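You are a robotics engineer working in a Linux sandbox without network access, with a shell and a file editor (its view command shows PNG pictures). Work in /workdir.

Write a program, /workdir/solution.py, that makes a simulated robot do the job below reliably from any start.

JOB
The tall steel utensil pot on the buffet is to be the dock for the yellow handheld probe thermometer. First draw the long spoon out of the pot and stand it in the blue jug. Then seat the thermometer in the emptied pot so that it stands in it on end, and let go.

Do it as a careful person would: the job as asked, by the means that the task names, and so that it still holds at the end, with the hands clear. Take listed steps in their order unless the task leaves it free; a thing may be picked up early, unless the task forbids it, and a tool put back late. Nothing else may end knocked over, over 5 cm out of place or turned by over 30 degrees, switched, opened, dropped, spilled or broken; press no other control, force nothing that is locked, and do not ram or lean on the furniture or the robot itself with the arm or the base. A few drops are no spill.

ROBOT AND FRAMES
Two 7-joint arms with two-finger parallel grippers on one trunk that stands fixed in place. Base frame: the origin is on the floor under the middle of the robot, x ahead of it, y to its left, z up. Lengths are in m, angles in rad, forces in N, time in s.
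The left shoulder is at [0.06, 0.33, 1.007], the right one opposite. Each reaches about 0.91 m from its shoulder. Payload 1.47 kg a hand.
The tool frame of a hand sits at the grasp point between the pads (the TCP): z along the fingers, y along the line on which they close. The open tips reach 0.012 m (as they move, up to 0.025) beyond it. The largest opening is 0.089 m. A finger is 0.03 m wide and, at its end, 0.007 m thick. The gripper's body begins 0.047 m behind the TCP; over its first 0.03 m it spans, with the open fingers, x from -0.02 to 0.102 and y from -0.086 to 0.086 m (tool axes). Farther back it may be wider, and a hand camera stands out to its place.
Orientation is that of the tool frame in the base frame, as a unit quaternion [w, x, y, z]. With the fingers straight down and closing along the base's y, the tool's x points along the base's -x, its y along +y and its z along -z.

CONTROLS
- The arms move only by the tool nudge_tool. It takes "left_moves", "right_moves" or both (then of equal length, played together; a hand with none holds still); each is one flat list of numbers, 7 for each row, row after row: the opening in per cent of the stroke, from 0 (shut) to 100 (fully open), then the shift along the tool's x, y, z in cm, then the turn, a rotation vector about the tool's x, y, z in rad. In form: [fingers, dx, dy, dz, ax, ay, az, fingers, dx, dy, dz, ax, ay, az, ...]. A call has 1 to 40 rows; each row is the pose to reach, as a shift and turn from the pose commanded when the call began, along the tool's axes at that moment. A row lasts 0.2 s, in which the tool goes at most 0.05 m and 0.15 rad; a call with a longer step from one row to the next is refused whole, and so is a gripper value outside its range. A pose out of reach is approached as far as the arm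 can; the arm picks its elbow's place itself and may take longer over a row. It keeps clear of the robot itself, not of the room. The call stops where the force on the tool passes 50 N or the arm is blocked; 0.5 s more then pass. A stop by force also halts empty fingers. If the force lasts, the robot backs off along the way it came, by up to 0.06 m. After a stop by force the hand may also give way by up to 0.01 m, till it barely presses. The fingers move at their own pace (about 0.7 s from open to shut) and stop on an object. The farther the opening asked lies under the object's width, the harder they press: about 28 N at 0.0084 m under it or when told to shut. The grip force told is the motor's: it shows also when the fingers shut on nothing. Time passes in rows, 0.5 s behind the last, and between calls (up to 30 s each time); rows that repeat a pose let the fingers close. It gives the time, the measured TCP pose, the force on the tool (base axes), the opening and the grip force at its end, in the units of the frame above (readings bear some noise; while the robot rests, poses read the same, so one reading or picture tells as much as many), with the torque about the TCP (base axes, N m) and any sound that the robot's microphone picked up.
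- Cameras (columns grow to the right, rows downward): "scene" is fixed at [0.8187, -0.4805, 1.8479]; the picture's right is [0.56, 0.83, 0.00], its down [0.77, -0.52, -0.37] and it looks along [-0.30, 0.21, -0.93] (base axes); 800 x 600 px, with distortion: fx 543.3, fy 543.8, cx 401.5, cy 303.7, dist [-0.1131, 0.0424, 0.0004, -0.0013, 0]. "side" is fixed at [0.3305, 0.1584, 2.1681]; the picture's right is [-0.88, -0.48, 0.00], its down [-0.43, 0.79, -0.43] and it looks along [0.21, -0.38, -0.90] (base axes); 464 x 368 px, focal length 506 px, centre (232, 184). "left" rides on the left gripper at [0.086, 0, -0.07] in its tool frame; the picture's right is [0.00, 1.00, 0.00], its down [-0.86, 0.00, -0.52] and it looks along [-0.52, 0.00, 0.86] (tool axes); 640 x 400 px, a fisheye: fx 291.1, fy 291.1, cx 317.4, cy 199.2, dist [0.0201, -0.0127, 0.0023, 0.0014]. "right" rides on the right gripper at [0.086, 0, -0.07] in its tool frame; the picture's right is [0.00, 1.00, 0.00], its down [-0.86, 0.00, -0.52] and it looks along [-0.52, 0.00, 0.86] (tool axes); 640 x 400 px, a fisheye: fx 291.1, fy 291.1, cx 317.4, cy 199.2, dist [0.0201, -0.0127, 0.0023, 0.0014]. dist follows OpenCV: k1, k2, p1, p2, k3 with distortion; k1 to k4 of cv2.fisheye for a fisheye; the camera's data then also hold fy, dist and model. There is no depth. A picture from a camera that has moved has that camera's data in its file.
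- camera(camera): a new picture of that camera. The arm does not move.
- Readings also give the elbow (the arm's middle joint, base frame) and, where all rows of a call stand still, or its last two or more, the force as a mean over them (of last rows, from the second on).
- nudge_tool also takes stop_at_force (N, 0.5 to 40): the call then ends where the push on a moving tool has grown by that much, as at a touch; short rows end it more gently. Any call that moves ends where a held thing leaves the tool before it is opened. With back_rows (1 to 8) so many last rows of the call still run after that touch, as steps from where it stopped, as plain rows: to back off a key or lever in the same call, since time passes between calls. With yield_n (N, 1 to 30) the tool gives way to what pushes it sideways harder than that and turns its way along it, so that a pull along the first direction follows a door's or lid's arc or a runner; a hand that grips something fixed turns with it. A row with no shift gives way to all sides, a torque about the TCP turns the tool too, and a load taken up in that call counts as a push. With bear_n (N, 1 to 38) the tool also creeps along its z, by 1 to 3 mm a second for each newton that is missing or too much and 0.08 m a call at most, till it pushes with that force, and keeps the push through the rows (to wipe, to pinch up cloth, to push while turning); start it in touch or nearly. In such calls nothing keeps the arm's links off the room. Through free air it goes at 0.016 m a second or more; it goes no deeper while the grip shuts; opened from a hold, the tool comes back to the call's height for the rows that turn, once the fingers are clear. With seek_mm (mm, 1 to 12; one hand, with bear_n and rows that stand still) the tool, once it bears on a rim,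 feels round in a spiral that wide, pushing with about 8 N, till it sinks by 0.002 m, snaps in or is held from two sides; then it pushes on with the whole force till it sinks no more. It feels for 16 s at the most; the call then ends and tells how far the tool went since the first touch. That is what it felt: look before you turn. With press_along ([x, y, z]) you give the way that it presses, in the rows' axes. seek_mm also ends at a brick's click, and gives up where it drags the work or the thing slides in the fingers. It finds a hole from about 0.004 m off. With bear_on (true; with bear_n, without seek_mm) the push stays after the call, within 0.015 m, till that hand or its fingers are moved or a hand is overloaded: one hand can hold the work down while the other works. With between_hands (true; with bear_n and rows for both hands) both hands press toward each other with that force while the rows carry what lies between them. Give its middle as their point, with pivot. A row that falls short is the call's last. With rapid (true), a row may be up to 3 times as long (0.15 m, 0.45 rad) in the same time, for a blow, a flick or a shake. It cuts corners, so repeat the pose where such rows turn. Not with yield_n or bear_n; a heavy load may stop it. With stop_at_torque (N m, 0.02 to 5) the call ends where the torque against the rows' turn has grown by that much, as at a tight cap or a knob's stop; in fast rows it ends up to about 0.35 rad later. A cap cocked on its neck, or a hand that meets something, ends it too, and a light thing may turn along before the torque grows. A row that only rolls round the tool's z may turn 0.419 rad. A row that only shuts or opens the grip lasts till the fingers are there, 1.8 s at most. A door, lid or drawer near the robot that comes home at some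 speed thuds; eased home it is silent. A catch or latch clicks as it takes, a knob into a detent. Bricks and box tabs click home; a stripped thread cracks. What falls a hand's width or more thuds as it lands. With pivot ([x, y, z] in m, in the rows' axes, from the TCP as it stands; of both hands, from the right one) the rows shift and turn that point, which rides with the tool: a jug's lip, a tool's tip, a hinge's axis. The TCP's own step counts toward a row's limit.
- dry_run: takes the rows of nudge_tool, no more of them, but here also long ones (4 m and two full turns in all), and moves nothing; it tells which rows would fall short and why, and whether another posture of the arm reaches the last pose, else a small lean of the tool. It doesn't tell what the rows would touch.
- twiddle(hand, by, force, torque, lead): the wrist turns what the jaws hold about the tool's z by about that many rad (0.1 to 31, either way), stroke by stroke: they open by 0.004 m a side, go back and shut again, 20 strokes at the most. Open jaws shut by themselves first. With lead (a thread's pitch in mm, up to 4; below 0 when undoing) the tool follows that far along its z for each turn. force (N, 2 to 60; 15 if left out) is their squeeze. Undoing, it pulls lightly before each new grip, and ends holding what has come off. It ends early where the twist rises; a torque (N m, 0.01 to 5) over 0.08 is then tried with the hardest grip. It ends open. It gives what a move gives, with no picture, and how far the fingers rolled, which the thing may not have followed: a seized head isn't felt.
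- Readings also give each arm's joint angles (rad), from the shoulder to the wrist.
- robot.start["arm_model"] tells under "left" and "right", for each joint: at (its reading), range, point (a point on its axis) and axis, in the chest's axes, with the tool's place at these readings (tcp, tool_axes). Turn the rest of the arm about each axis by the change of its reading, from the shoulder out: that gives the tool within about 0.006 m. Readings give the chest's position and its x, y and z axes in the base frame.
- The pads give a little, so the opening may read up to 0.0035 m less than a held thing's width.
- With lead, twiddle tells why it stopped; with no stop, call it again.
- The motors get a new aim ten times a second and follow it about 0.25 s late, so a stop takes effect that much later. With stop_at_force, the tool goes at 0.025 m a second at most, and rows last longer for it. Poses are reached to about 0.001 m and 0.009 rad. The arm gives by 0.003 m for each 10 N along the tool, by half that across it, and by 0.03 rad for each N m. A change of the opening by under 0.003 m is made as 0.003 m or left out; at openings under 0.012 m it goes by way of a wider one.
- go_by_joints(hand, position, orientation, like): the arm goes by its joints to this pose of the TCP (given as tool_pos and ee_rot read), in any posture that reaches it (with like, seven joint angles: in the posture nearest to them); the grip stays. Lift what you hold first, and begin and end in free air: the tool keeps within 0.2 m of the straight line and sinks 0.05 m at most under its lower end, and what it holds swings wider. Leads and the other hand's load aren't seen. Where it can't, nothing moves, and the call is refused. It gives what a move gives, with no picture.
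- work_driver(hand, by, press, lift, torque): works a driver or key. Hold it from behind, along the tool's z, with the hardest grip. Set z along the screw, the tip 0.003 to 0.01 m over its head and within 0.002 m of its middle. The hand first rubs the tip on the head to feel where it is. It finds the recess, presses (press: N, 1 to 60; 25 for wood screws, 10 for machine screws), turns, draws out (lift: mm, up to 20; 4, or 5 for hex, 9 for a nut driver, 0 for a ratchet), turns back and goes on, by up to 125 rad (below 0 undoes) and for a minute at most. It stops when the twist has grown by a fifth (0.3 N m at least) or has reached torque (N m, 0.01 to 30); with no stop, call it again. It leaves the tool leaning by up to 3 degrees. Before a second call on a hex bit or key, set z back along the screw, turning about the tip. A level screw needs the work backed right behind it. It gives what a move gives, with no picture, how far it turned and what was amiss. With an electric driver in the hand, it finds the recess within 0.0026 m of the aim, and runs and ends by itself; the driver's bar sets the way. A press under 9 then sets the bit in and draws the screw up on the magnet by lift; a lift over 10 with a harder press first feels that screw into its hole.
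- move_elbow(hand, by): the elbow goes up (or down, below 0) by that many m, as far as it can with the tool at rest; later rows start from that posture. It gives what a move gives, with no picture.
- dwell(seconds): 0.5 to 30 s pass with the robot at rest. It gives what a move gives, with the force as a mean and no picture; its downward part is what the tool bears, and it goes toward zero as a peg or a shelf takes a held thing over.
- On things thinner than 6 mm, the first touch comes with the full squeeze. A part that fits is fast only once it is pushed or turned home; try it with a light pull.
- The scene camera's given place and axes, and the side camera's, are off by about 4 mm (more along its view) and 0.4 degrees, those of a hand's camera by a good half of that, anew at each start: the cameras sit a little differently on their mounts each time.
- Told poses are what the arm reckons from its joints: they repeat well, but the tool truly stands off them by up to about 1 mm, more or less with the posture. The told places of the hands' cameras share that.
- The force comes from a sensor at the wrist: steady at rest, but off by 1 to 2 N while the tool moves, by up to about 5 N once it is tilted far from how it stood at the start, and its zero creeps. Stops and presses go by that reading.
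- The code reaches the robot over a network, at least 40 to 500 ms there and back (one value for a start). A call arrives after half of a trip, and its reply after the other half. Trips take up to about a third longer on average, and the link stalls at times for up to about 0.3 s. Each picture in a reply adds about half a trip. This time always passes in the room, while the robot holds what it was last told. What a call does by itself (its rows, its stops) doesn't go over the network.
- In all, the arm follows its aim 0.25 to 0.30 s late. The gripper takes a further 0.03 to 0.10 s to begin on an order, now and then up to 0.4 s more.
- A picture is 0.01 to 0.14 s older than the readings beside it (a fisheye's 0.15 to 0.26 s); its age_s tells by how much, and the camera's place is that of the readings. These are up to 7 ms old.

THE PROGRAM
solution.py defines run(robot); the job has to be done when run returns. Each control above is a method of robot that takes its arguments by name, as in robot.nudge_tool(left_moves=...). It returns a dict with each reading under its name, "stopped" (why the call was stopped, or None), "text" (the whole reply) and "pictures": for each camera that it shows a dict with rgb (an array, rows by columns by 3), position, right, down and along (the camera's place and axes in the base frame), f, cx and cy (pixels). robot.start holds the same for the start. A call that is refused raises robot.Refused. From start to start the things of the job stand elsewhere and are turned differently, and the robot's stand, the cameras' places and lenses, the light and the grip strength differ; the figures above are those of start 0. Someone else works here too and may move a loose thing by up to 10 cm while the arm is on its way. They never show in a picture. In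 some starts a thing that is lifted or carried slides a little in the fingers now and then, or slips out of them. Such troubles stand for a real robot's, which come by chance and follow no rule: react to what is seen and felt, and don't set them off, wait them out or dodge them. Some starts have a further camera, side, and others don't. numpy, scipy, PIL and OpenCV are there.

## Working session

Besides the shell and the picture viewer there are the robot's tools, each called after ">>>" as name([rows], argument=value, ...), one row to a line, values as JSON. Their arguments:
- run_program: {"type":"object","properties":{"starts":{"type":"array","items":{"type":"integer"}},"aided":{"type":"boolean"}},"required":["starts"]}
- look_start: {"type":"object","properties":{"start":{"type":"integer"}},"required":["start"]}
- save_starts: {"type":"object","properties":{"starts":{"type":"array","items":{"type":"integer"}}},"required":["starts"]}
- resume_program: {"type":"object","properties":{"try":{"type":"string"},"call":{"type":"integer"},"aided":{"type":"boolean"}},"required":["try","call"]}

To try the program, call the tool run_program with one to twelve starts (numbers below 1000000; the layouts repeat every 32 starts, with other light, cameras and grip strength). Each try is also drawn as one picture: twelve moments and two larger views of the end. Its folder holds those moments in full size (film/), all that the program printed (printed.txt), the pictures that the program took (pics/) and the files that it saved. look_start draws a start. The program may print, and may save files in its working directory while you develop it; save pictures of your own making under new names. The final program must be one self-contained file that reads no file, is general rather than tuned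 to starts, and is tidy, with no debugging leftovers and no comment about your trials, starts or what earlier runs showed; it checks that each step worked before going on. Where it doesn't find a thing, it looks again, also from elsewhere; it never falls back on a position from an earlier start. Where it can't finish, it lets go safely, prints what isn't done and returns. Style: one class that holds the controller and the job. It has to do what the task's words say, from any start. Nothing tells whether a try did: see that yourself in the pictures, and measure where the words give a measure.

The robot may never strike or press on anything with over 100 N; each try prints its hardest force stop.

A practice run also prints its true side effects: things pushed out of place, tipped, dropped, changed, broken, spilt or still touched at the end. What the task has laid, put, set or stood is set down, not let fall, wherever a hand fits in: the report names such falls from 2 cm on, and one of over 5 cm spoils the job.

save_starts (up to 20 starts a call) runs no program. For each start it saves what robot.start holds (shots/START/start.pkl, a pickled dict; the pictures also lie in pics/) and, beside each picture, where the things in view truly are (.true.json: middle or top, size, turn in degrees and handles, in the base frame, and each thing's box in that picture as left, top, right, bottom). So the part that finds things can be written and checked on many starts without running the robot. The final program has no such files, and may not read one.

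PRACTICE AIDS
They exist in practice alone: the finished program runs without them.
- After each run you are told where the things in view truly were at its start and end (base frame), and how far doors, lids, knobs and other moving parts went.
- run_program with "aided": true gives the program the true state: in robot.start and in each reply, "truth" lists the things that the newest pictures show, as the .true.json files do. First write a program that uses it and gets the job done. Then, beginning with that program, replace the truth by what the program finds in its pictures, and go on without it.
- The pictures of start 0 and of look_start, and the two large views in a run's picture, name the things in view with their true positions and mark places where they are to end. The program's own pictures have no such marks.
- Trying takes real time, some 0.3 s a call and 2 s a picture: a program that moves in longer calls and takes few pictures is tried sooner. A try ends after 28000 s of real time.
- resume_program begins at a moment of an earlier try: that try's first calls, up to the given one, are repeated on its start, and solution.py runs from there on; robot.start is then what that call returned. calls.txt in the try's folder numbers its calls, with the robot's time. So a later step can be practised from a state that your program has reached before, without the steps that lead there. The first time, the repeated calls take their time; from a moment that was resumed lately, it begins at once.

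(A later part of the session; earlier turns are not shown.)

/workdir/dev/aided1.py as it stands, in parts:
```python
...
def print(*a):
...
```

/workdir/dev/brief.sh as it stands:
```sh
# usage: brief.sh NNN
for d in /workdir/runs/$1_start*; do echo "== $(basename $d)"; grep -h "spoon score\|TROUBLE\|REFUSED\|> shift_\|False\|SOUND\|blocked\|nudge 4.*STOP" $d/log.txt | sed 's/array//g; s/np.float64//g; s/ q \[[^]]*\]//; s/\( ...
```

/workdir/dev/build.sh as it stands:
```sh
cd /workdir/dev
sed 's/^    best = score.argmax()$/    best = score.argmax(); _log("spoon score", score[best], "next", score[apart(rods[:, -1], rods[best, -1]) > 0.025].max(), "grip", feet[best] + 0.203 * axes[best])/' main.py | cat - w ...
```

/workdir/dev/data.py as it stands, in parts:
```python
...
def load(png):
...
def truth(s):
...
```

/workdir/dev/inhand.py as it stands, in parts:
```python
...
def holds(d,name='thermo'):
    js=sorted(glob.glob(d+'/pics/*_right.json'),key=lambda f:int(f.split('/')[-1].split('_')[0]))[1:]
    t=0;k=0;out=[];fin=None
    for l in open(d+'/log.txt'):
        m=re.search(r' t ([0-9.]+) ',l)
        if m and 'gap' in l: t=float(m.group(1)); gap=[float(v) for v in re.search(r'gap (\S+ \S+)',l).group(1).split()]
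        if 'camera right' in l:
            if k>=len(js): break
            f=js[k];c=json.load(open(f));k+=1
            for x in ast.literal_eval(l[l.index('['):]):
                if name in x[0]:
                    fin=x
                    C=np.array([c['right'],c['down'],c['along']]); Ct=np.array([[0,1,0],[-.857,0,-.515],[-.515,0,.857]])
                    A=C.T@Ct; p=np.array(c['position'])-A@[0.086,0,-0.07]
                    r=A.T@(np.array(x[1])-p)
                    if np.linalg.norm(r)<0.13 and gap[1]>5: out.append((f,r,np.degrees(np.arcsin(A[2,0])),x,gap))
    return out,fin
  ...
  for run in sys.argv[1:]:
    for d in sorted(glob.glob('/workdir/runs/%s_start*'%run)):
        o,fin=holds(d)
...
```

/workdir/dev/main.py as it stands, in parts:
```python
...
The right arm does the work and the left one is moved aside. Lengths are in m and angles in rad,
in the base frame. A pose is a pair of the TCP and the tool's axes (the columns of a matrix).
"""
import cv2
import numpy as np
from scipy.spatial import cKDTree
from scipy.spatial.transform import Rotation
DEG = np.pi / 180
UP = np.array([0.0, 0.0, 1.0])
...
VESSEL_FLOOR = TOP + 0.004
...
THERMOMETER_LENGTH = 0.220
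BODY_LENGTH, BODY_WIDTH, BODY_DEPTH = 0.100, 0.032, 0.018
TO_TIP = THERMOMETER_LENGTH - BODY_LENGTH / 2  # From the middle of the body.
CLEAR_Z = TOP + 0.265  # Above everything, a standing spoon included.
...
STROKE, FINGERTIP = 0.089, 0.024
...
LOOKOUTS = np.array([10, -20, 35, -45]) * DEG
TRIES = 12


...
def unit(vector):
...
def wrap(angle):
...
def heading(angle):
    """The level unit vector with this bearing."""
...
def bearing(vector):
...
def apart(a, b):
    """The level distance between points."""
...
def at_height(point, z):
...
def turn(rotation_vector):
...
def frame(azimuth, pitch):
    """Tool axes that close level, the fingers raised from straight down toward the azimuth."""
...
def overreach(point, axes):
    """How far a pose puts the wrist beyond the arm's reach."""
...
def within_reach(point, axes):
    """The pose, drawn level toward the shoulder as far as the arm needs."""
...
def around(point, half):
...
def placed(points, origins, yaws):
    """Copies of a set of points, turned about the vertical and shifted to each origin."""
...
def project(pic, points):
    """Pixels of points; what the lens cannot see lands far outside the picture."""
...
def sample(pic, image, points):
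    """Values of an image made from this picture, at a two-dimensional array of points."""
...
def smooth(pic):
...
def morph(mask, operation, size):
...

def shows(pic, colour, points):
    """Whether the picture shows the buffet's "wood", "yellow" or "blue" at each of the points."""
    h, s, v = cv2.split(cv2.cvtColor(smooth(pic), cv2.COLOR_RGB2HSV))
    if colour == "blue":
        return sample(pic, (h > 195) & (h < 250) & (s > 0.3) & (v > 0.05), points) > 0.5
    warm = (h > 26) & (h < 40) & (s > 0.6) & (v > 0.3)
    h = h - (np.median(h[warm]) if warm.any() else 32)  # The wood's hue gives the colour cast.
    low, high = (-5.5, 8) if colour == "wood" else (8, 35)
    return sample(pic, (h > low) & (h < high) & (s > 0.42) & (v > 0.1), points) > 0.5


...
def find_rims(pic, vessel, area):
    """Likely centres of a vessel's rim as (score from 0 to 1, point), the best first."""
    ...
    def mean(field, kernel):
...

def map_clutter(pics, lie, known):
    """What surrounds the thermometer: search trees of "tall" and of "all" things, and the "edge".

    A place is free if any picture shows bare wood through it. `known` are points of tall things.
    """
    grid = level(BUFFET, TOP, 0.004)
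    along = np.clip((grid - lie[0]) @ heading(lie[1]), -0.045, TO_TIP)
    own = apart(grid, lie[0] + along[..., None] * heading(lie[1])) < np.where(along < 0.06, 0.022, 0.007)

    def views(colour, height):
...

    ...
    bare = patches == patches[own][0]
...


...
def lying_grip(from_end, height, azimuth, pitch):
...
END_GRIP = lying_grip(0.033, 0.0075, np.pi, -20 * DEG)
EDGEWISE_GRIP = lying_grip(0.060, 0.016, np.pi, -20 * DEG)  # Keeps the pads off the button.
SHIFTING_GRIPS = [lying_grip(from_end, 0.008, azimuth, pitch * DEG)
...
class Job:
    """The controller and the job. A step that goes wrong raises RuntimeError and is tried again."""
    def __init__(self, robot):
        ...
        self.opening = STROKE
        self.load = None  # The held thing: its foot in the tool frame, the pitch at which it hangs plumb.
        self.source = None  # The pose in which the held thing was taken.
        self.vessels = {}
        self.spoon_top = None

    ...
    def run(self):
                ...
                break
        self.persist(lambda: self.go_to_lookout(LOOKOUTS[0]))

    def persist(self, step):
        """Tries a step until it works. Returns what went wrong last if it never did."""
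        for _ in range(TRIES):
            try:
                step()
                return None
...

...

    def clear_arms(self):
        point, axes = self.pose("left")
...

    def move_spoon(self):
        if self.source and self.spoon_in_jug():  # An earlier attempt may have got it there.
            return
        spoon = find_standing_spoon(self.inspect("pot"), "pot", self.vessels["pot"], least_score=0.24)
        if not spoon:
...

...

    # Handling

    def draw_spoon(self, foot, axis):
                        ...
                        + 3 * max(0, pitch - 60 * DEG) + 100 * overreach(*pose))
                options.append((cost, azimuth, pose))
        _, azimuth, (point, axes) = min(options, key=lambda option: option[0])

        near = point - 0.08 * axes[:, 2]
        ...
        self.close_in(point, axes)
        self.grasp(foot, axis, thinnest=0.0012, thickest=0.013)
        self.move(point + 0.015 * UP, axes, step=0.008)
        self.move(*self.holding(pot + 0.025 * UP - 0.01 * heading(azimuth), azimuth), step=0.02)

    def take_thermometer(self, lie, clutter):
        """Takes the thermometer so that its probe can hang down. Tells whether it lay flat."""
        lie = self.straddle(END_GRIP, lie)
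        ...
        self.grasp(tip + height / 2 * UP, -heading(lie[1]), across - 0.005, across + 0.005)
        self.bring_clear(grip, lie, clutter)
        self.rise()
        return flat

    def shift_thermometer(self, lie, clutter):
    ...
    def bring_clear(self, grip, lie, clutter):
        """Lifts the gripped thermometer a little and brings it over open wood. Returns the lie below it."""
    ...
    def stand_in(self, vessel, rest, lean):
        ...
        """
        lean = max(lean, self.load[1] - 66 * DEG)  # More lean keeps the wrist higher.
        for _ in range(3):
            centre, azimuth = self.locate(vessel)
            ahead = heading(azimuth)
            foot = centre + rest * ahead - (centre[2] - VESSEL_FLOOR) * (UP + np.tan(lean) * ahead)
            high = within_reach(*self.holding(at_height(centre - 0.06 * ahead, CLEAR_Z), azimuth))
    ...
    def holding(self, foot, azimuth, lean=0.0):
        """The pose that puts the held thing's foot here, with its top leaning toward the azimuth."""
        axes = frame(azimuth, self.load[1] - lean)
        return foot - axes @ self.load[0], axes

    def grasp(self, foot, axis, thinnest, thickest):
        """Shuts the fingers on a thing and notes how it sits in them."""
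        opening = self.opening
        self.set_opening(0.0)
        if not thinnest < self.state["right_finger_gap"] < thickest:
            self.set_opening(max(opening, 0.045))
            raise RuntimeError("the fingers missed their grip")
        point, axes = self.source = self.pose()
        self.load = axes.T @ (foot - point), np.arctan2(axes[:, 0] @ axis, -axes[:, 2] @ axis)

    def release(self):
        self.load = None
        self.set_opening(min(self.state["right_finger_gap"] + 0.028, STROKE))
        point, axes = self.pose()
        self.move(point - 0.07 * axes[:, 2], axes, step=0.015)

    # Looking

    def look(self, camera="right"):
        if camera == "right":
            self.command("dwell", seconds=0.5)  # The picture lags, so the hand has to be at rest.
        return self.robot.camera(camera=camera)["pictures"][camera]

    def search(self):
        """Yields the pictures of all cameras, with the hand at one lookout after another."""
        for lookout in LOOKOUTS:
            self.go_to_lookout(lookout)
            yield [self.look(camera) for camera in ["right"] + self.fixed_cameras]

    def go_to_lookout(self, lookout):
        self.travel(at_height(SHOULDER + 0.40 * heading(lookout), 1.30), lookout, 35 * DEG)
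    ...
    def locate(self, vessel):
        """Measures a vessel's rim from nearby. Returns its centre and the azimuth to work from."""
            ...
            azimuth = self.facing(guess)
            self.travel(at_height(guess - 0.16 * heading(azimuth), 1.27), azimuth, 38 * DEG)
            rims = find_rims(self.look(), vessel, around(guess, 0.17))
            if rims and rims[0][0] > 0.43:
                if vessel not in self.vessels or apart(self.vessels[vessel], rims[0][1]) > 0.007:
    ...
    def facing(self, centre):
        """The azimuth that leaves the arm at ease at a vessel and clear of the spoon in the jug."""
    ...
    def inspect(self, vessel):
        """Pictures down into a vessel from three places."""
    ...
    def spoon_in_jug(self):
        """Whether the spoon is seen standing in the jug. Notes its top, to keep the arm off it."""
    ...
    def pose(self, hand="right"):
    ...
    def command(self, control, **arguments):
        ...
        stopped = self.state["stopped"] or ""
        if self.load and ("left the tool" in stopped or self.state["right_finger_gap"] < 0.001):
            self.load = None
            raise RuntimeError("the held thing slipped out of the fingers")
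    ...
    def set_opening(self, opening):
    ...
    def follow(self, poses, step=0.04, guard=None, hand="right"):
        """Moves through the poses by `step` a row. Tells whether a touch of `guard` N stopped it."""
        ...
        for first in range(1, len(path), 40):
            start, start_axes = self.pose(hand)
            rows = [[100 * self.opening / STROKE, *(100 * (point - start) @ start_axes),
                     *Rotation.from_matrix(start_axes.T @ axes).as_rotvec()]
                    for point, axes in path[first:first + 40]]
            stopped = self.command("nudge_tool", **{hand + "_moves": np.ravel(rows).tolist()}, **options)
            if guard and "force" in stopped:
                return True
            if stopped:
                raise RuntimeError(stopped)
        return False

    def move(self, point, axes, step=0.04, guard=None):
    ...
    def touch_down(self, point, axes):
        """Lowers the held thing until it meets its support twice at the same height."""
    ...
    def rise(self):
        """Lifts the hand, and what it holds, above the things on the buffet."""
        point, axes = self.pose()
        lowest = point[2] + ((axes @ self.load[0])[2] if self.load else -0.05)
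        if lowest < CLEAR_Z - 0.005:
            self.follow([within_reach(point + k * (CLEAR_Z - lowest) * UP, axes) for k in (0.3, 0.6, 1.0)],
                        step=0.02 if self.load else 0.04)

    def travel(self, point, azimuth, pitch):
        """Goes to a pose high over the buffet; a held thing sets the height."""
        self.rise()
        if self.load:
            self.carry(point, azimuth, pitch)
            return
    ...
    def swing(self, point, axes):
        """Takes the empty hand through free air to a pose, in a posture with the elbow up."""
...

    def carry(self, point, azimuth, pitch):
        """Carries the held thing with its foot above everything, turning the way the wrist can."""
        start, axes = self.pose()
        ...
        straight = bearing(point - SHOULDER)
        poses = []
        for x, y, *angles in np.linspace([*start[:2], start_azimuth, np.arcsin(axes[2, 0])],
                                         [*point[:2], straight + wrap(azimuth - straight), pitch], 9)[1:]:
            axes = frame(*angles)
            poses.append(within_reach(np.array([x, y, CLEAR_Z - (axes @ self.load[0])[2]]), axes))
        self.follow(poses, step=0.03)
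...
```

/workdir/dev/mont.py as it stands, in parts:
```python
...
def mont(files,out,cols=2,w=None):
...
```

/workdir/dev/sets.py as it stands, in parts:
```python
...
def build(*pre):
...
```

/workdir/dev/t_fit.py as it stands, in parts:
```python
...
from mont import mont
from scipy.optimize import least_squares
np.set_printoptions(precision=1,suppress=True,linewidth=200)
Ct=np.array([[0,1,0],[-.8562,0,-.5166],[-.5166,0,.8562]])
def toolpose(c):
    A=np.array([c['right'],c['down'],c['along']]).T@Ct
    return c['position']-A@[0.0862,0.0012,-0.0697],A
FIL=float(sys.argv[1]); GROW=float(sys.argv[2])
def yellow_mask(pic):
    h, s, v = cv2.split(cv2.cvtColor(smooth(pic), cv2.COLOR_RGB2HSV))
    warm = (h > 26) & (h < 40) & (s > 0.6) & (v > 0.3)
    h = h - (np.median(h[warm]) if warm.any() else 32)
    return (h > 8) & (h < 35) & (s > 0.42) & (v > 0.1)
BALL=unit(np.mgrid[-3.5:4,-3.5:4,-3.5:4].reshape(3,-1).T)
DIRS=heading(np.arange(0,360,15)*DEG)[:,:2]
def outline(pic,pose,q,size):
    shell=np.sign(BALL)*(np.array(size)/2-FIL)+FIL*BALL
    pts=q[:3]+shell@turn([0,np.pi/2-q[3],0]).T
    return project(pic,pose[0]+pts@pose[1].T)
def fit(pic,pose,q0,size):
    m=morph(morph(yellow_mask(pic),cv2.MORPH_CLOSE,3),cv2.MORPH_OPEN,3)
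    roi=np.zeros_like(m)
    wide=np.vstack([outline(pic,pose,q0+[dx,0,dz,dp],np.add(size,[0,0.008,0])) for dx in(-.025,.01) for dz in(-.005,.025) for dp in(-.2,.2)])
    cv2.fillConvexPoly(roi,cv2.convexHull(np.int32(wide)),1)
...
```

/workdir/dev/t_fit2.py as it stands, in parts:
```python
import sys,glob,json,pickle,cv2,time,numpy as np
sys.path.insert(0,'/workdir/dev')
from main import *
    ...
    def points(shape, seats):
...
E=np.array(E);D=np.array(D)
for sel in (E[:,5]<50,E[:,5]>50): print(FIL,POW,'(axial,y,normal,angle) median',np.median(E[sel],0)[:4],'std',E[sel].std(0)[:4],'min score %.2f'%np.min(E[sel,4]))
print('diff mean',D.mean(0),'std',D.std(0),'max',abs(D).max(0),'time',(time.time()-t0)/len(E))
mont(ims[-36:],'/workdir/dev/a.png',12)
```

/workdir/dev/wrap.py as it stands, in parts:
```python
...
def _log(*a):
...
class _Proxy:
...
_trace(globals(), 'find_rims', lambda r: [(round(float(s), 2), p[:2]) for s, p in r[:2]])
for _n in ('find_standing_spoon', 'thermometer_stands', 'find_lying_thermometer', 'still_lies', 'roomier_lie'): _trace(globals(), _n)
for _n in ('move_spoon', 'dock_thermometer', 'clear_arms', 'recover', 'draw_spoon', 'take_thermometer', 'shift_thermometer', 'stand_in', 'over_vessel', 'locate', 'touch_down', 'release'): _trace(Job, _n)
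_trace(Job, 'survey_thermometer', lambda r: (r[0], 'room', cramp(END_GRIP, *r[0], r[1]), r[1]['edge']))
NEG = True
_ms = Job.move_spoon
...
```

```bash
cd /workdir && ls runs/020_start47 && cat > dev/t_fit3.py <<'EOF'
import sys,glob,json,pickle,cv2,time,re,numpy as np
sys.path.insert(0,'/workdir/dev')
from main import *
from inhand import holds
from data import load,truth
from mont import mont
np.set_printoptions(precision=1,suppress=True,linewidth=200)
Ct=np.array([[0,1,0],[-.8562,0,-.5166],[-.5166,0,.8562]])
def toolpose(c):
    A=np.array([c['right'],c['down'],c['along']]).T@Ct
    return c['position']-A@[0.0862,0.0012,-0.0697],A
FIL=float(sys.argv[1]); SEED=int(sys.argv[2])
def fit(pic,pose,seat,size):
    def posed(points, seats):
        tilts = turn(np.outer(seats[:, 3] - np.pi / 2, [0, 1, 0]))
        return pose[0] + (seats[:, None, :3] + points @ tilts) @ pose[1].T
    normals=unit(np.mgrid[-3.5:4,-3.5:4,-3.5:4].reshape(3,-1).T)
    shell=np.sign(normals)*(np.array(size)/2-FIL)+FIL*normals
    im=smooth(pic)
    rng=np.random.default_rng(SEED)
    seats=seat+rng.normal(size=(4000,4))*[0.012,0.003,0.012,0.15]
    for band in (0.003,0.003,0.002,0.002,0.001,0.001,0.0006,0.0006):
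        px=project(pic,posed(shell,seat[None]))[0]
        hull=cv2.convexHull(np.float32(px),returnPoints=False)[:,0]
        run=np.cumsum(apart(px[hull],px[np.roll(hull,1)]))
        edge,out=np.hsplit(np.column_stack([np.interp(np.arange(0,run[-1],5),run,c,period=run[-1]) for c in np.hstack([shell,normals])[hull].T]),2)
        inner,outer=posed(edge-band*out,seats),posed(edge+band*out,seats)
        con=np.linalg.norm(sample(pic,im,inner)-sample(pic,im,outer),axis=-1)
        gate=shows(pic,'yellow',inner)&~shows(pic,'yellow',outer)
        sc=(gate*con**.5-0.5*shows(pic,'yellow',outer)).mean(1)
        top=np.argsort(-sc)[:60]
        seat=seats[top].mean(0); q=gate[top].mean()
        seats=rng.multivariate_normal(seat,2*np.cov(seats[top].T),1500)
    return seat,q,project(pic,posed(edge,seat[None]))[0]
ims=[];E=[];D=[];t0=time.time()
for run in ('012','017','019','020'):
  for d in sorted(glob.glob('/workdir/runs/%s_start*'%run)):
    o,fin=holds(d);ee=[]
    L=[l for l in open(d+'/log.txt') if "< locate ['pot']" in l]
    pm=np.array([float(v) for v in re.search(r'array\(\[(.*?)\]',L[-2 if len(L)>1 else -1]).group(1).split(',')])
    for f,r,pi,x,g in (o[-2:] if len(o)<10 else o[0:9:2]+o[-3:]):
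        if x[3] is None: continue
        pic=load(f.replace('.json','.png')); pose=toolpose(pic); flat=g[0]>.025
        q0=np.array([-0.016,0,0.029,70*DEG]) if flat else np.array([0.009,0,0.021,70*DEG])
        q,sc,px=fit(pic,pose,q0,(0.1,0.032,0.018) if flat else (0.1,0.018,0.032))
        im=pic['rgb'][...,::-1].copy()
        cv2.polylines(im,[np.int32(px*16)],True,(0,0,255),1,cv2.LINE_AA,4)
        ims.append(im[90:360,255:385])
        if not flat:
            print('edgewise',1000*(q[:3]-0.06*np.array([np.sin(q[3]),0,-np.cos(q[3])])),'true',1000*r,'%.0f sc %.2f'%(q[3]/DEG,sc));continue
        tp=np.degrees(np.arcsin(pose[1][2,0]))+90-x[3]
        mid=pose[1].T@(np.array(x[1])-pose[0])+0.06*np.array([np.sin(tp*DEG),0,-np.cos(tp*DEG)])
        dd=1000*(q[:3]-mid); pe=1000*(pm-truth(int(d.split('start')[-1]))['pot']); ah=heading(bearing(pose[1][:,1])+np.pi/2)
        e=np.r_[dd@[.94,0,-.34],dd[1],dd@[.34,0,.94],q[3]/DEG-tp];E.append(np.r_[e,pe@pose[1][:,1],pe@ah,e[1]-pe@pose[1][:,1],e[2]-pe@ah,sc,pi]);ee.append(e)
        if len(sys.argv)>3: print(d[-11:],'true',1000*mid,'%.1f'%tp,'err',E[-1])
    if len(ee)==2: D.append(ee[1]-ee[0])
E=np.array(E);D=np.array(D)
print('axial,y,normal,angle, pot y, pot ahead, rel y, rel ahead')
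for sel in (E[:,-1]<50,E[:,-1]>50): print(FIL,'median',np.median(E[sel],0)[:8],'std',E[sel].std(0)[:8],'min score %.2f'%np.min(E[sel,-2]))
print('diff mean',D.mean(0),'std',D.std(0),'max',abs(D).max(0),'time',(time.time()-t0)/len(E))
mont(ims[-24:],'/workdir/dev/a.png',12)
EOF
python dev/t_fit3.py 0.006 0; python dev/t_fit3.py 0.007 1 | grep -v edgew
```

```text
calls.txt
film
film.png
log.txt
pics
printed.txt
solution.py
edgewise [-42.3   2.6  39. ] true [-40.7   0.5  36.9] 73 sc 0.70
edgewise [-44.8   2.8  40. ] true [-43.6  -0.   36.6] 76 sc 0.64
edgewise [-49.1   2.8  39.3] true [-47.6   0.1  35.3] 82 sc 0.66
edgewise [-52.7   2.7  37.9] true [-51.3  -0.4  33.7] 87 sc 0.70
edgewise [-54.3   2.8  37.1] true [-52.8   0.4  33.1] 89 sc 0.70
edgewise [-50.6   2.8  35.4] true [-47.8   0.1  32.8] 89 sc 0.58
edgewise [-52.3   2.7  70.5] true [-52.8  -0.2  28.3] 71 sc 0.51
edgewise [  9.1   2.3 148.6] true [-44.5   0.6  -4.4] -3 sc 0.34
axial,y,normal,angle, pot y, pot ahead, rel y, rel ahead
0.006 median [-0.6  1.8  1.6 -0.4  1.8  1.  -0.3 -0.1] std [2.7 1.5 2.7 2.9 1.7 1.5 0.7 2.3] min score 0.60
0.006 median [-0.   1.6  1.1  0.2  1.8  1.  -0.1  0.4] std [3.3 1.5 2.  0.7 1.7 1.5 0.7 2. ] min score 0.47
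diff mean [-0.  -0.  -0.4  1.1] std [1.7 0.5 2.1 3. ] max [ 3.8  1.  10.3 15.8] time 0.7939100177199753
axial,y,normal,angle, pot y, pot ahead, rel y, rel ahead
0.007 median [ 1.6  1.8  0.7 -0.4  1.8  1.  -0.3 -0.9] std [2.8 1.4 2.6 2.9 1.7 1.5 0.7 2.2] min score 0.57
0.007 median [ 1.9  1.6  0.2  0.5  1.8  1.  -0.1 -0.5] std [3.1 1.5 2.  0.7 1.7 1.5 0.7 1.9] min score 0.49
diff mean [-0.5 -0.  -0.3  1.4] std [1.5 0.5 2.1 3.1] max [ 4.8  1.   9.7 16.8] time 0.7269176200584129
```

```bash
cd /workdir && python - <<'EOF'
s=open('dev/t_fit3.py').read()
a=s.index('def fit(');b=s.index('ims=[]')
new='''
from scipy.optimize import minimize, differential_evolution
C=float(sys.argv[2])/100
def yellow_mask(pic):
    h, s, v = cv2.split(cv2.cvtColor(smooth(pic), cv2.COLOR_RGB2HSV))
    warm = (h > 26) & (h < 40) & (s > 0.6) & (v > 0.3)
    h = h - (np.median(h[warm]) if warm.any() else 32)
    return (h > 8) & (h < 35) & (s > 0.42) & (v > 0.1)
def fit(pic,pose,seat,size):
    normals=unit(np.mgrid[-3.5:4,-3.5:4,-3.5:4].reshape(3,-1).T)
    shell=np.sign(normals)*(np.array(size)/2-FIL)+FIL*normals
    gain=np.cumsum(yellow_mask(pic)-C,1)
    from scipy.ndimage import map_coordinates
    def outline(seat):
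        return cv2.convexHull(np.float32(project(pic,pose[0]+(seat[:3]+shell@turn([0,seat[3]-np.pi/2,0]))@pose[1].T)))[:,0]
    def misfit(seat):
        h=outline(seat); e=np.linspace(h,np.roll(h,-1,0),12)
        return -map_coordinates(gain,e.T[::-1],order=1).mean(1)@(e[-1,:,1]-e[0,:,1])
    for k in range(3):
        r=minimize(misfit,seat,method='Nelder-Mead',options={'initial_simplex':seat+np.eye(5,4)*[.01,.003,.01,.15],'fatol':0.1,'xatol':1e-3});seat=r.x
    return seat,-r.fun/cv2.contourArea(outline(seat))+C,outline(seat)
'''
open('dev/t_fit4.py','w').write(s[:a]+new+s[b:])
EOF
python dev/t_fit4.py 0.006 10| grep -v edgew;python dev/t_fit4.py 0.006 30| grep -v edgew; python dev/t_fit4.py 0.006 20
```

```text
axial,y,normal,angle, pot y, pot ahead, rel y, rel ahead
0.006 median [ 5.   1.3 -3.1  0.7  1.8  1.  -0.7 -4.1] std [4.  1.7 3.4 3.2 1.7 1.5 1.  3.1] min score 0.56
0.006 median [ 2.5  1.5 -1.5  2.   1.8  1.  -0.4 -2. ] std [3.6 1.5 2.4 2.7 1.7 1.5 0.7 2.3] min score 0.47
diff mean [-2.8 -0.1  1.7  1.3] std [3.1 0.8 3.2 3.9] max [11.3  2.1 10.  12.8] time 0.16319154810022424
axial,y,normal,angle, pot y, pot ahead, rel y, rel ahead
0.006 median [ 0.5  1.5  1.  -0.5  1.8  1.  -0.7 -0.3] std [2.9 1.5 2.4 2.4 1.7 1.5 0.8 2.4] min score 0.69
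0.006 median [-0.2  1.4  1.4  1.   1.8  1.  -0.4  0.7] std [3.2 1.5 6.9 8.8 1.7 1.5 0.8 6.5] min score 0.54
diff mean [-0.7 -0.   2.2 -1.6] std [2.7 0.5 6.1 9.8] max [ 7.3  1.  21.4 35.6] time 0.1448613758440371
edgewise [-41.8   2.5  35.9] true [-40.7   0.5  36.9] 74 sc 0.88
edgewise [-43.5   2.4  38.6] true [-43.6  -0.   36.6] 75 sc 0.88
edgewise [-46.9   2.6  38.3] true [-47.6   0.1  35.3] 79 sc 0.82
edgewise [-47.5   1.8  40.7] true [-51.3  -0.4  33.7] 76 sc 0.77
edgewise [-53.2   2.6  36.5] true [-52.8   0.4  33.1] 88 sc 0.85
edgewise [-44.1   2.5  36.7] true [-47.8   0.1  32.8] 75 sc 0.69
edgewise [-49.7   2.1  37.4] true [-52.8  -0.2  28.3] 76 sc 0.66
edgewise [-72.9   1.8  33.6] true [-44.5   0.6  -4.4] 93 sc 0.54
axial,y,normal,angle, pot y, pot ahead, rel y, rel ahead
0.006 median [ 2.1  1.6 -0.6 -0.1  1.8  1.  -0.6 -1.5] std [3.2 1.5 2.7 1.9 1.7 1.5 0.8 2.6] min score 0.65
0.006 median [ 0.6  1.5 -0.   1.   1.8  1.  -0.5 -0.6] std [3.2 1.5 2.3 1.2 1.7 1.5 0.8 2. ] min score 0.53
diff mean [-1.5 -0.   0.9  0.9] std [1.6 0.5 1.9 2.2] max [5.1 0.9 5.1 4.7] time 0.13888542740433305
```

View /workdir/dev/a.png

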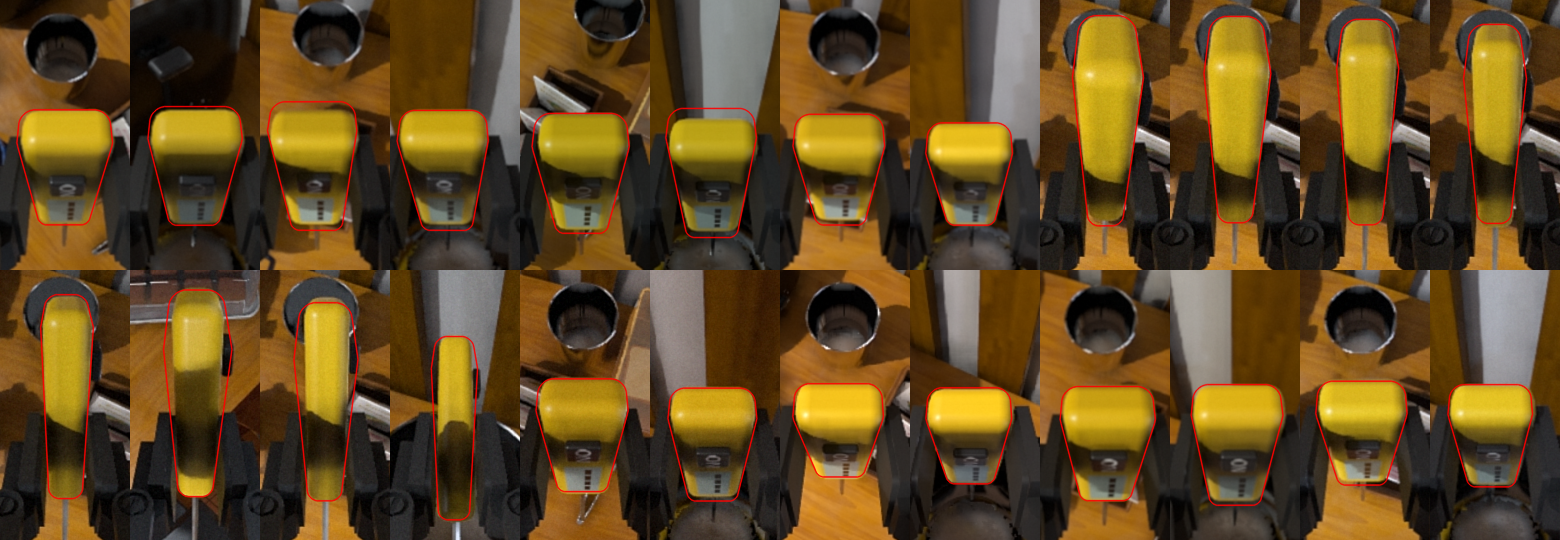

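```bash
cd /workdir && python - <<'EOF'
s=open('dev/t_fit3.py').read()
a=s.index('def fit(');b=s.index('ims=[]')
new='''
from scipy.optimize import least_squares
HALF=int(sys.argv[2])
def yellow_mask(pic):
    h, s, v = cv2.split(cv2.cvtColor(smooth(pic), cv2.COLOR_RGB2HSV))
    warm = (h > 26) & (h < 40) & (s > 0.6) & (v > 0.3)
    h = h - (np.median(h[warm]) if warm.any() else 32)
    return (h > 8) & (h < 35) & (s > 0.42) & (v > 0.1)
def fit(pic,pose,seat,size):
    normals=unit(np.mgrid[-3.5:4,-3.5:4,-3.5:4].reshape(3,-1).T)
    shell=np.sign(normals)*(np.array(size)/2-FIL)+FIL*normals
    def pix(seat): return project(pic,pose[0]+(seat[:3]+shell@turn([0,seat[3]-np.pi/2,0]))@pose[1].T)
    def extents(p): return (p@heading(np.arange(0,360,15)*DEG)[:,:2].T).max(0)
    m=morph(morph(yellow_mask(pic),cv2.MORPH_CLOSE,3),cv2.MORPH_OPEN,3)
    n,lab,st,cen=cv2.connectedComponentsWithStats(m)
    e=pix(seat)
    keep=(abs(cen[:,0]-e[:,0].mean())<32)&(st[:,4]>HALF)&(cen[:,1]>e[:,1].min()); keep[0]=False
    obs=extents(np.argwhere(keep[lab])[:,::-1])
    r=least_squares(lambda s:extents(pix(s))-obs,seat,x_scale=[1,1,1,10],loss='soft_l1',f_scale=.5)
    if len(sys.argv)>3: print(sorted(st[1:,4][(abs(cen[1:,0]-e[:,0].mean())<45)&(cen[1:,1]>e[:,1].min())].tolist())[::-1][:6],end=' ')
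    return r.x,-abs(r.fun).mean(),cv2.convexHull(np.float32(pix(r.x)))[:,0]
'''
open('dev/t_fit4.py','w').write(s[:a]+new+s[b:])
EOF
python dev/t_fit4.py 0.006 40| grep -v edgew; python dev/t_fit4.py 0.006 70;  python dev/t_fit4.py 0.006 70 v | sed 's/\].*/]/' | tr '\n' ' '
```

```text
axial,y,normal,angle, pot y, pot ahead, rel y, rel ahead
0.006 median [ 0.   1.7  1.5 -0.9  1.8  1.  -0.4 -0. ] std [2.9 1.5 2.3 0.6 1.7 1.5 0.7 2.1] min score -1.48
0.006 median [-1.5  1.6  1.7  0.3  1.8  1.  -0.1  0.8] std [3.  1.5 2.4 2.  1.7 1.5 0.7 2.3] min score -5.06
diff mean [-0.9 -0.1  0.1  1.5] std [1.2 0.5 1.9 2.1] max [ 3.1  0.9  7.5 10.7] time 0.045494132571750216
edgewise [-43.2   2.6  41.1] true [-40.7   0.5  36.9] 74 sc -0.83
edgewise [-45.3   2.7  40.9] true [-43.6  -0.   36.6] 77 sc -0.47
edgewise [-49.8   2.6  39.9] true [-47.6   0.1  35.3] 82 sc -0.57
edgewise [-53.4   2.5  38.4] true [-51.3  -0.4  33.7] 88 sc -0.71
edgewise [-54.9   2.6  38.3] true [-52.8   0.4  33.1] 89 sc -0.73
edgewise [-50.9   3.   35.7] true [-47.8   0.1  32.8] 90 sc -0.51
edgewise [-56.3   2.7  36.1] true [-52.8  -0.2  28.3] 94 sc -0.73
edgewise [-75.6   2.7  31.3] true [-44.5   0.6  -4.4] 106 sc -1.71
axial,y,normal,angle, pot y, pot ahead, rel y, rel ahead
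0.006 median [ 0.   1.7  1.5 -0.9  1.8  1.  -0.4 -0. ] std [2.9 1.5 2.3 0.6 1.7 1.5 0.7 2.1] min score -2.56
0.006 median [-1.5  1.6  1.8  0.1  1.8  1.  -0.1  1. ] std [3.1 1.5 2.2 0.7 1.7 1.5 0.7 2. ] min score -3.59
diff mean [-0.9 -0.1  0.4  0.9] std [1.2 0.5 0.9 0.9] max [3.1 0.9 2.1 2.8] time 0.05080902576446533
[4615, 729, 5] [3578, 95, 64, 36, 16, 5] [5259, 906, 52, 27, 17, 8] [5255, 330, 313, 5] [5560, 336, 302, 8, 5] [5487, 243, 227, 10, 5] [4924, 1015, 14] [4806, 882, 10, 5] [5489, 286, 258] [4878, 217, 211] [4813, 419, 342, 11] [4058, 190, 16, 13, 5] [5226, 372, 296, 27, 8, 5] [4744, 301, 285, 13, 5] [6386, 8] [4996, 385, 328, 32, 8] [5369, 831, 44, 5, 5] [5189, 292, 252] [3408, 217, 145] [2154, 247, 243] [6888] [5006, 998, 27, 21] [5727, 294, 197, 5] [5600, 235, 14, 10] [5288, 887, 5, 5] [5199, 300, 285] [5559, 887, 11] [5614, 307, 256, 16, 5] [5102, 923, 27] [5004, 275, 134] [5541, 411, 370, 11] [5527, 256, 183, 5] [5344, 335, 255, 16] [5420, 222, 112, 14] [5232, 736, 14, 8] [4846, 208, 93, 28] [5416, 777, 5] [5010, 158, 103] [6163, 295] [5347, 275, 270, 18, 8] [5910, 8] [4929, 230, 168, 5] [6894, 8] [4858, 412, 387, 49] [4891, 321, 262] [4159, 272, 252, 23] [9501, 510, 40, 20, 5] [8637, 659, 5] [7261, 813, 21, 8, 5] [6352, 1067, 13, 8, 5, 5] [5922, 1356, 22, 21, 10, 5] [5907, 1321, 24, 16, 15, 14] [5064, 1195, 33, 10, 8, 5] [3035, 560, 43, 29] [5359, 794, 18, 5] [4563, 285, 249, 66, 13, 5] [4628, 157, 43] [3528, 119, 114] [5485, 360, 208, 8] [5318, 212, 96, 14] [4755, 216, 139, 5] [4081, 210, 8] axial,y,normal,angle, pot y, pot ahead, rel y, rel ahead 0.006 median [ 0.   1.7  1.5 -0.9  1.8  1.  -0.4 -0. ] 0.006 median [-1.5  1.6  1.8  0.1  1.8  1.  -0.1  1. ] diff mean [-0.9 -0.1  0.4  0.9] 
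```

```bash
cd /workdir && python - <<'EOF'
import cv2,sys,numpy as np
sys.path.insert(0,'dev')
from mont import mont
from inhand import holds
from data import load
from main import *
Ct=np.array([[0,1,0],[-.8562,0,-.5166],[-.5166,0,.8562]])
ims=[]
for name,pitch,z in (('spoon',55,1.37),('thermo',70,1.36)):
    o,f=holds('/workdir/runs/020_start47',name)
    c=load(o[-2][0].replace('.json','.png')); im=c['rgb'][...,::-1].copy()
    A=frame(0,pitch*DEG); C=Ct@A.T
    c.update(right=C[0],down=C[1],along=C[2],position=np.array([0,0,z])+A@[0.086,0,-0.07])
    for a,s in ((0,0),(0.15,0.15),(0.2,-0.13),(0.1,-0.2),(0.3,0),(0.4,0.0)):
        p=project(c,np.array([a,s,1.06])+0.05*heading(np.arange(0,360,10)*DEG))
        cv2.polylines(im,[np.int32(p)],True,(0,255,0),1);cv2.putText(im,str((a,s)),tuple(np.int32(p.mean(0))-[35,0]),0,.4,(255,255,255))
    ims.append(im)
mont(ims,'dev/a.png',2)
EOF
```

```text
(no output)
```

View /workdir/dev/a.png

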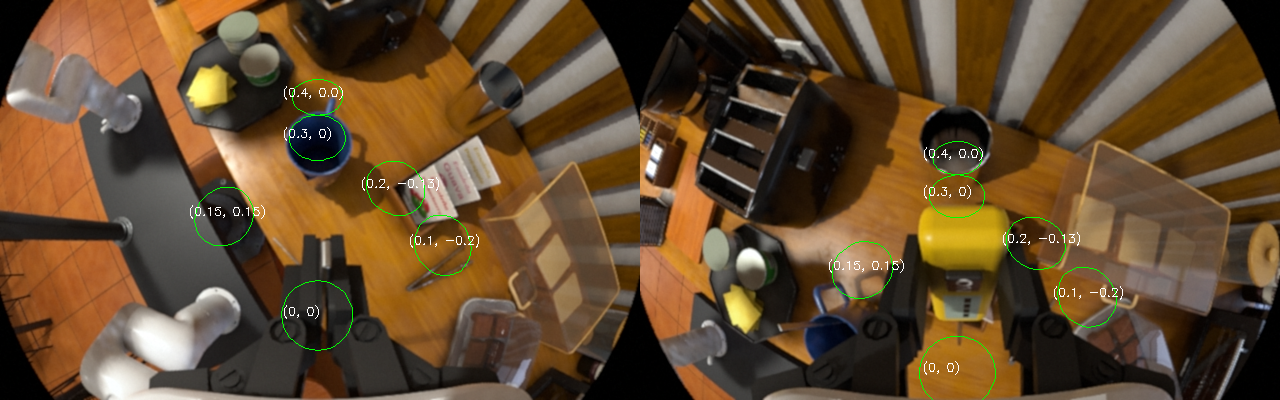

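```bash
cd /workdir && cp dev/main.py dev/main_v20.py && python - <<'EOF'
s=open('dev/main.py').read()
def rep(a,b,n=1):
    global s
    assert s.count(a)==n,(a,s.count(a))
    s=s.replace(a,b)
rep("from scipy.spatial import cKDTree","from scipy.optimize import least_squares\nfrom scipy.spatial import cKDTree")
rep('''in the base frame. A pose is a pair of the TCP and the tool's axes (the columns of a matrix).
''','''in the base frame. A pose is a pair of the TCP and the tool's axes (the columns of a matrix).
A seat tells how a thing sits in the fingers: x, y and z of its foot in the tool frame, and the
pitch of the tool at which it hangs plumb.
''')
rep("BODY_LENGTH, BODY_WIDTH, BODY_DEPTH = 0.100, 0.032, 0.018","BODY_LENGTH, BODY_WIDTH, BODY_DEPTH, BODY_FILLET = 0.100, 0.032, 0.018, 0.006")
rep('''def shows(pic, colour, points):
    """Whether the picture shows the buffet's "wood", "yellow" or "blue" at each of the points."""''','''def colour_mask(pic, colour):
    """Where the picture shows the buffet's "wood", "yellow" or "blue"."""''')
rep("return sample(pic, (h > 195) & (h < 250) & (s > 0.3) & (v > 0.05), points) > 0.5","return (h > 195) & (h < 250) & (s > 0.3) & (v > 0.05)")
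rep('''    return sample(pic, (h > low) & (h < high) & (s > 0.42) & (v > 0.1), points) > 0.5
''','''    return (h > low) & (h < high) & (s > 0.42) & (v > 0.1)


def shows(pic, colour, points):
    return sample(pic, colour_mask(pic, colour), points) > 0.5
''')
rep('''def map_clutter(''','''def find_seat(pic, pose, seat, across):
    """The seat that fits the held thermometer's outline, starting from a rough one, or None."""
    size = np.array([BODY_LENGTH, across, BODY_WIDTH + BODY_DEPTH - across])
    normals = unit(np.mgrid[-3.5:4, -3.5:4, -3.5:4].reshape(3, -1).T)
    body = np.sign(normals) * (size / 2 - BODY_FILLET) + BODY_FILLET * normals + [TO_TIP, 0, 0]

    def pixels(seat):
        return project(pic, pose[0] + (seat[:3] + body @ turn([0, seat[3] - np.pi / 2, 0])) @ pose[1].T)

    def extents(points):
        return (points @ heading(np.arange(0, 360, 15) * DEG)[:, :2].T).max(0)

    yellow = morph(morph(colour_mask(pic, "yellow"), cv2.MORPH_CLOSE, 3), cv2.MORPH_OPEN, 3)
    _, patches, stats, centres = cv2.connectedComponentsWithStats(yellow)
    columns, rows = pixels(seat).T
    own = (stats[:, 4] > 70) & (abs(centres[:, 0] - columns.mean()) < 32) & (centres[:, 1] > rows.min())
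    seen = np.argwhere(own[patches] & (yellow > 0))[:, ::-1]
    if not len(seen):
        return None
    outline = extents(seen)
    fit = least_squares(lambda seat: extents(pixels(seat)) - outline, seat,
                        x_scale=[0.01, 0.01, 0.01, 0.1], loss="soft_l1", f_scale=0.5)
    return fit.x if abs(fit.fun).mean() < 3 else None


def map_clutter(''')
rep('''        self.load = None  # The held thing: its foot in the tool frame, the pitch at which it hangs plumb.
        self.source = None  # The pose in which the held thing was taken.
''','''        self.holds = False
        self.seat = None
        self.home = None  # Where the thing taken last can be set back: foot, azimuth and lean.
        self.gauge = None  # For a held thermometer: its width in the fingers and the camera's error on it.
''')
rep('''        self.persist(lambda: self.go_to_lookout(LOOKOUTS[0]))
''','''        self.persist(self.withdraw)
''')
a=s.index("        for _ in range(TRIES):\n            try:\n                step()");b=s.index("    def clear_arms")
s=s[:a]+'''        trouble = None
        for _ in range(TRIES):
            try:
                if trouble:
                    self.recover()
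                step()
                return None
            except (RuntimeError, self.robot.Refused) as error:
                trouble = str(error)
        return trouble

    def recover(self):
        """Sets a held thing back where it was taken and brings the hand up into free air."""
        if self.holds:
            foot, azimuth, lean = self.home
            self.rise()
            self.swing(*within_reach(*self.holding(at_height(foot, CLEAR_Z + 0.02), azimuth, lean)))
            self.move(*self.holding(foot + 0.04 * UP, azimuth, lean), step=0.01, guard=4)
            self.touch_down(*self.holding(foot - 0.02 * UP, azimuth, lean))
            self.release()
        self.set_opening(max(self.opening, 0.04))
        self.rise()

'''+s[b:]
rep('''        if self.source and self.spoon_in_jug():  # An earlier attempt may have got it there.
            return
''','''        self.locate("jug")
        if self.home and self.spoon_in_jug():  # An earlier attempt may have got it there.
            return
''')
rep('''    # Handling
''','''    def withdraw(self):
        self.recover()
        self.go_to_lookout(LOOKOUTS[0])

    # Handling
''')
rep('''        self.grasp(foot, axis, thinnest=0.0012, thickest=0.013)
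        self.move(point + 0.015 * UP, axes, step=0.008)
        self.move(*self.holding(pot + 0.025 * UP - 0.01 * heading(azimuth), azimuth), step=0.02)
''','''        self.grasp(foot, axis, thinnest=0.0012, thickest=0.013)
        azimuth = self.facing(pot)
        self.home = at_height(pot, VESSEL_FLOOR), azimuth, 0.0
        self.follow([(point + 0.015 * UP, axes),
                     self.holding(pot + 0.025 * UP - 0.01 * heading(azimuth), azimuth)], step=0.015)
''')
rep('''                options.append((cost, azimuth, pose))
        _, azimuth, (point, axes) = min(options, key=lambda option: option[0])
''','''                options.append((cost, *pose))
        _, point, axes = min(options, key=lambda option: option[0])
''')
rep('''        self.bring_clear(grip, lie, clutter)
        self.rise()
        return flat
''','''        seen = find_seat(self.look(), self.pose(), self.seat, across)
        self.gauge = across, 0.0 if seen is None else seen - self.seat
        self.bring_clear(grip, lie, clutter)
        return flat
''')
rep("lean = max(lean, self.load[1] - 66 * DEG)  # More lean keeps the wrist higher.\n        for _ in range(3):\n            centre, azimuth = self.locate(vessel)\n",
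    "for _ in range(3):\n            centre, azimuth = self.locate(vessel)\n            lean = max(lean, self.seat[3] - 66 * DEG)  # More lean keeps the wrist higher.\n")
rep('''        """The pose that puts the held thing's foot here, with its top leaning toward the azimuth."""
        axes = frame(azimuth, self.load[1] - lean)
        return foot - axes @ self.load[0], axes
''','''        """The pose that puts the held thing's foot here, with its top leaning toward the azimuth.

        Where the arm would have to stretch too far for that, the top leans back as much as needed.
        """
        for back in np.arange(0, 25, 2) * DEG:
            axes = frame(azimuth, self.seat[3] - lean + back)
            point = foot - axes @ self.seat[:3]
            if not overreach(point, axes):
                break
        return point, axes
''')
rep('''        point, axes = self.source = self.pose()
        self.load = axes.T @ (foot - point), np.arctan2(axes[:, 0] @ axis, -axes[:, 2] @ axis)

    def release(self):
        self.load = None
''','''        point, axes = self.pose()
        self.holds, self.gauge = True, None
        self.seat = np.append((foot - point) @ axes, np.arctan2(axes[:, 0] @ axis, -axes[:, 2] @ axis))
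        self.home = foot, bearing(axes[:, 1]) + np.pi / 2, self.seat[3] - np.arcsin(axes[2, 0])

    def note_sliding(self, pic):
        """Measures anew how the thermometer sits in the fingers."""
        across, error = self.gauge
        seen = find_seat(pic, self.pose(), self.seat, across)
        if seen is not None:
            self.seat = seen - error
        if not 45 * DEG < self.seat[3] < 88 * DEG:
            raise RuntimeError("the thermometer has turned too far in the fingers")

    def release(self):
        self.holds = False
''')
rep('''            self.travel(at_height(guess - 0.16 * heading(azimuth), 1.27), azimuth, 38 * DEG)
            rims = find_rims(self.look(), vessel, around(guess, 0.17))
''','''            stands = placed(LOADED_STANDS if self.holds else EMPTY_STANDS, guess, azimuth)
            self.travel(stands[apart(stands, self.pose()[0]).argmin()], azimuth, 38 * DEG)
            pic = self.look()
            if self.holds and self.gauge:
                self.note_sliding(pic)
            rims = find_rims(pic, vessel, around(guess, 0.17))
''')
rep('''TRIES = 12
''','''# Places of the TCP, from a vessel's rim, at which the camera sees past the fingers and their load.
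EMPTY_STANDS = np.array([[-0.16, 0, 0.215]])
LOADED_STANDS = np.array([[-0.14, -0.18, 0.3], [-0.14, 0.18, 0.3]])
TRIES = 12
''')
rep('''        if self.load and ("left the tool" in stopped or self.state["right_finger_gap"] < 0.001):
            self.load = None''','''        if self.holds and ("left the tool" in stopped or self.state["right_finger_gap"] < 0.001):
            self.holds = False''')
rep('''            if stopped:
                raise RuntimeError(stopped)
        return False
''','''            if stopped or np.linalg.norm(self.pose(hand)[0] - leg[-1][0]) > 0.025:
                raise RuntimeError(stopped or "the arm fell short of a pose")
        return False
''')
rep('''            start, start_axes = self.pose(hand)
            rows = [[100 * self.opening / STROKE, *(100 * (point - start) @ start_axes),
                     *Rotation.from_matrix(start_axes.T @ axes).as_rotvec()]
                    for point, axes in path[first:first + 40]]
''','''            leg = path[first:first + 40]
            start, start_axes = self.pose(hand)
            rows = [[100 * self.opening / STROKE, *(100 * (point - start) @ start_axes),
                     *Rotation.from_matrix(start_axes.T @ axes).as_rotvec()] for point, axes in leg]
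''')
rep("((axes @ self.load[0])[2] if self.load else -0.05)","(axes[2] @ self.seat[:3] if self.holds else -0.05)")
rep("step=0.02 if self.load else 0.04","step=0.025 if self.holds else 0.04")
rep('''        """Goes to a pose high over the buffet; a held thing sets the height."""
        self.rise()
        if self.load:
            self.carry(point, azimuth, pitch)''','''        """Goes to a pose high over the buffet; a held thing sets the height and the pitch."""
        self.rise()
        if self.holds:
            self.carry(point, azimuth)''')
rep('''    def carry(self, point, azimuth, pitch):
        """Carries the held thing with its foot above everything, turning the way the wrist can."""''','''    def carry(self, point, azimuth):
        """Carries the held thing above everything and brings it plumb, turning the way the wrist can."""''')
rep('''        for x, y, *angles in np.linspace([*start[:2], start_azimuth, np.arcsin(axes[2, 0])],
                                         [*point[:2], straight + wrap(azimuth - straight), pitch], 9)[1:]:''','''        end = [*point[:2], straight + wrap(azimuth - straight), self.seat[3]]
        poses = []
        for x, y, *angles in np.linspace([*start[:2], start_azimuth, np.arcsin(axes[2, 0])], end, 9)[1:]:''')
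rep('''        poses = []
        end =''','''        end =''')
rep("CLEAR_Z - (axes @ self.load[0])[2]","CLEAR_Z - axes[2] @ self.seat[:3]")
rep("lying_grip(0.060, 0.016","lying_grip(0.055, 0.016")
rep('self.state["right_finger_gap"] + 0.028','self.state["right_finger_gap"] + 0.022')
assert 'self.load' not in s
open('dev/main.py','w').write(s)
w=open('dev/wrap.py').read()
w=w.replace("NEG = True","NEG = False").replace("'still_lies', 'roomier_lie'","'still_lies', 'roomier_lie', 'find_seat'")
open('dev/wrap.py','w').write(w)
b=open('dev/build.sh').read()
b=b.replace("/' main.py","/; s/^    return fit.x if/    _log(\"seat fit\", fit.x[:3], fit.x[3] \\/ DEG, \"from\", seat[:3], seat[3] \\/ DEG, \"res\", abs(fit.fun).mean())\\n&/' main.py")
open('dev/build.sh','w').write(b)
EOF
sed -i 's/"spoon score\\|/"seat fit\\|spoon score\\|/' dev/brief.sh; sh dev/build.sh; grep -n "seat fit" solution.py; python -m pyflakes dev/main.py; cat > dev/exp7.py <<'EOF'

def run(robot):
    job = Job(_Proxy(robot)); job.fixed_cameras = ['scene']
    job.spoon_in_jug(); job.inspect('pot')
    print(job.persist(job.dock_thermometer)); job.persist(job.withdraw)
EOF
cat dev/exp7.py >> solution.py
```

```text
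316:    _log("seat fit", fit.x[:3], fit.x[3] / DEG, "from", seat[:3], seat[3] / DEG, "res", abs(fit.fun).mean())
python3.13: No module named pyflakes
```

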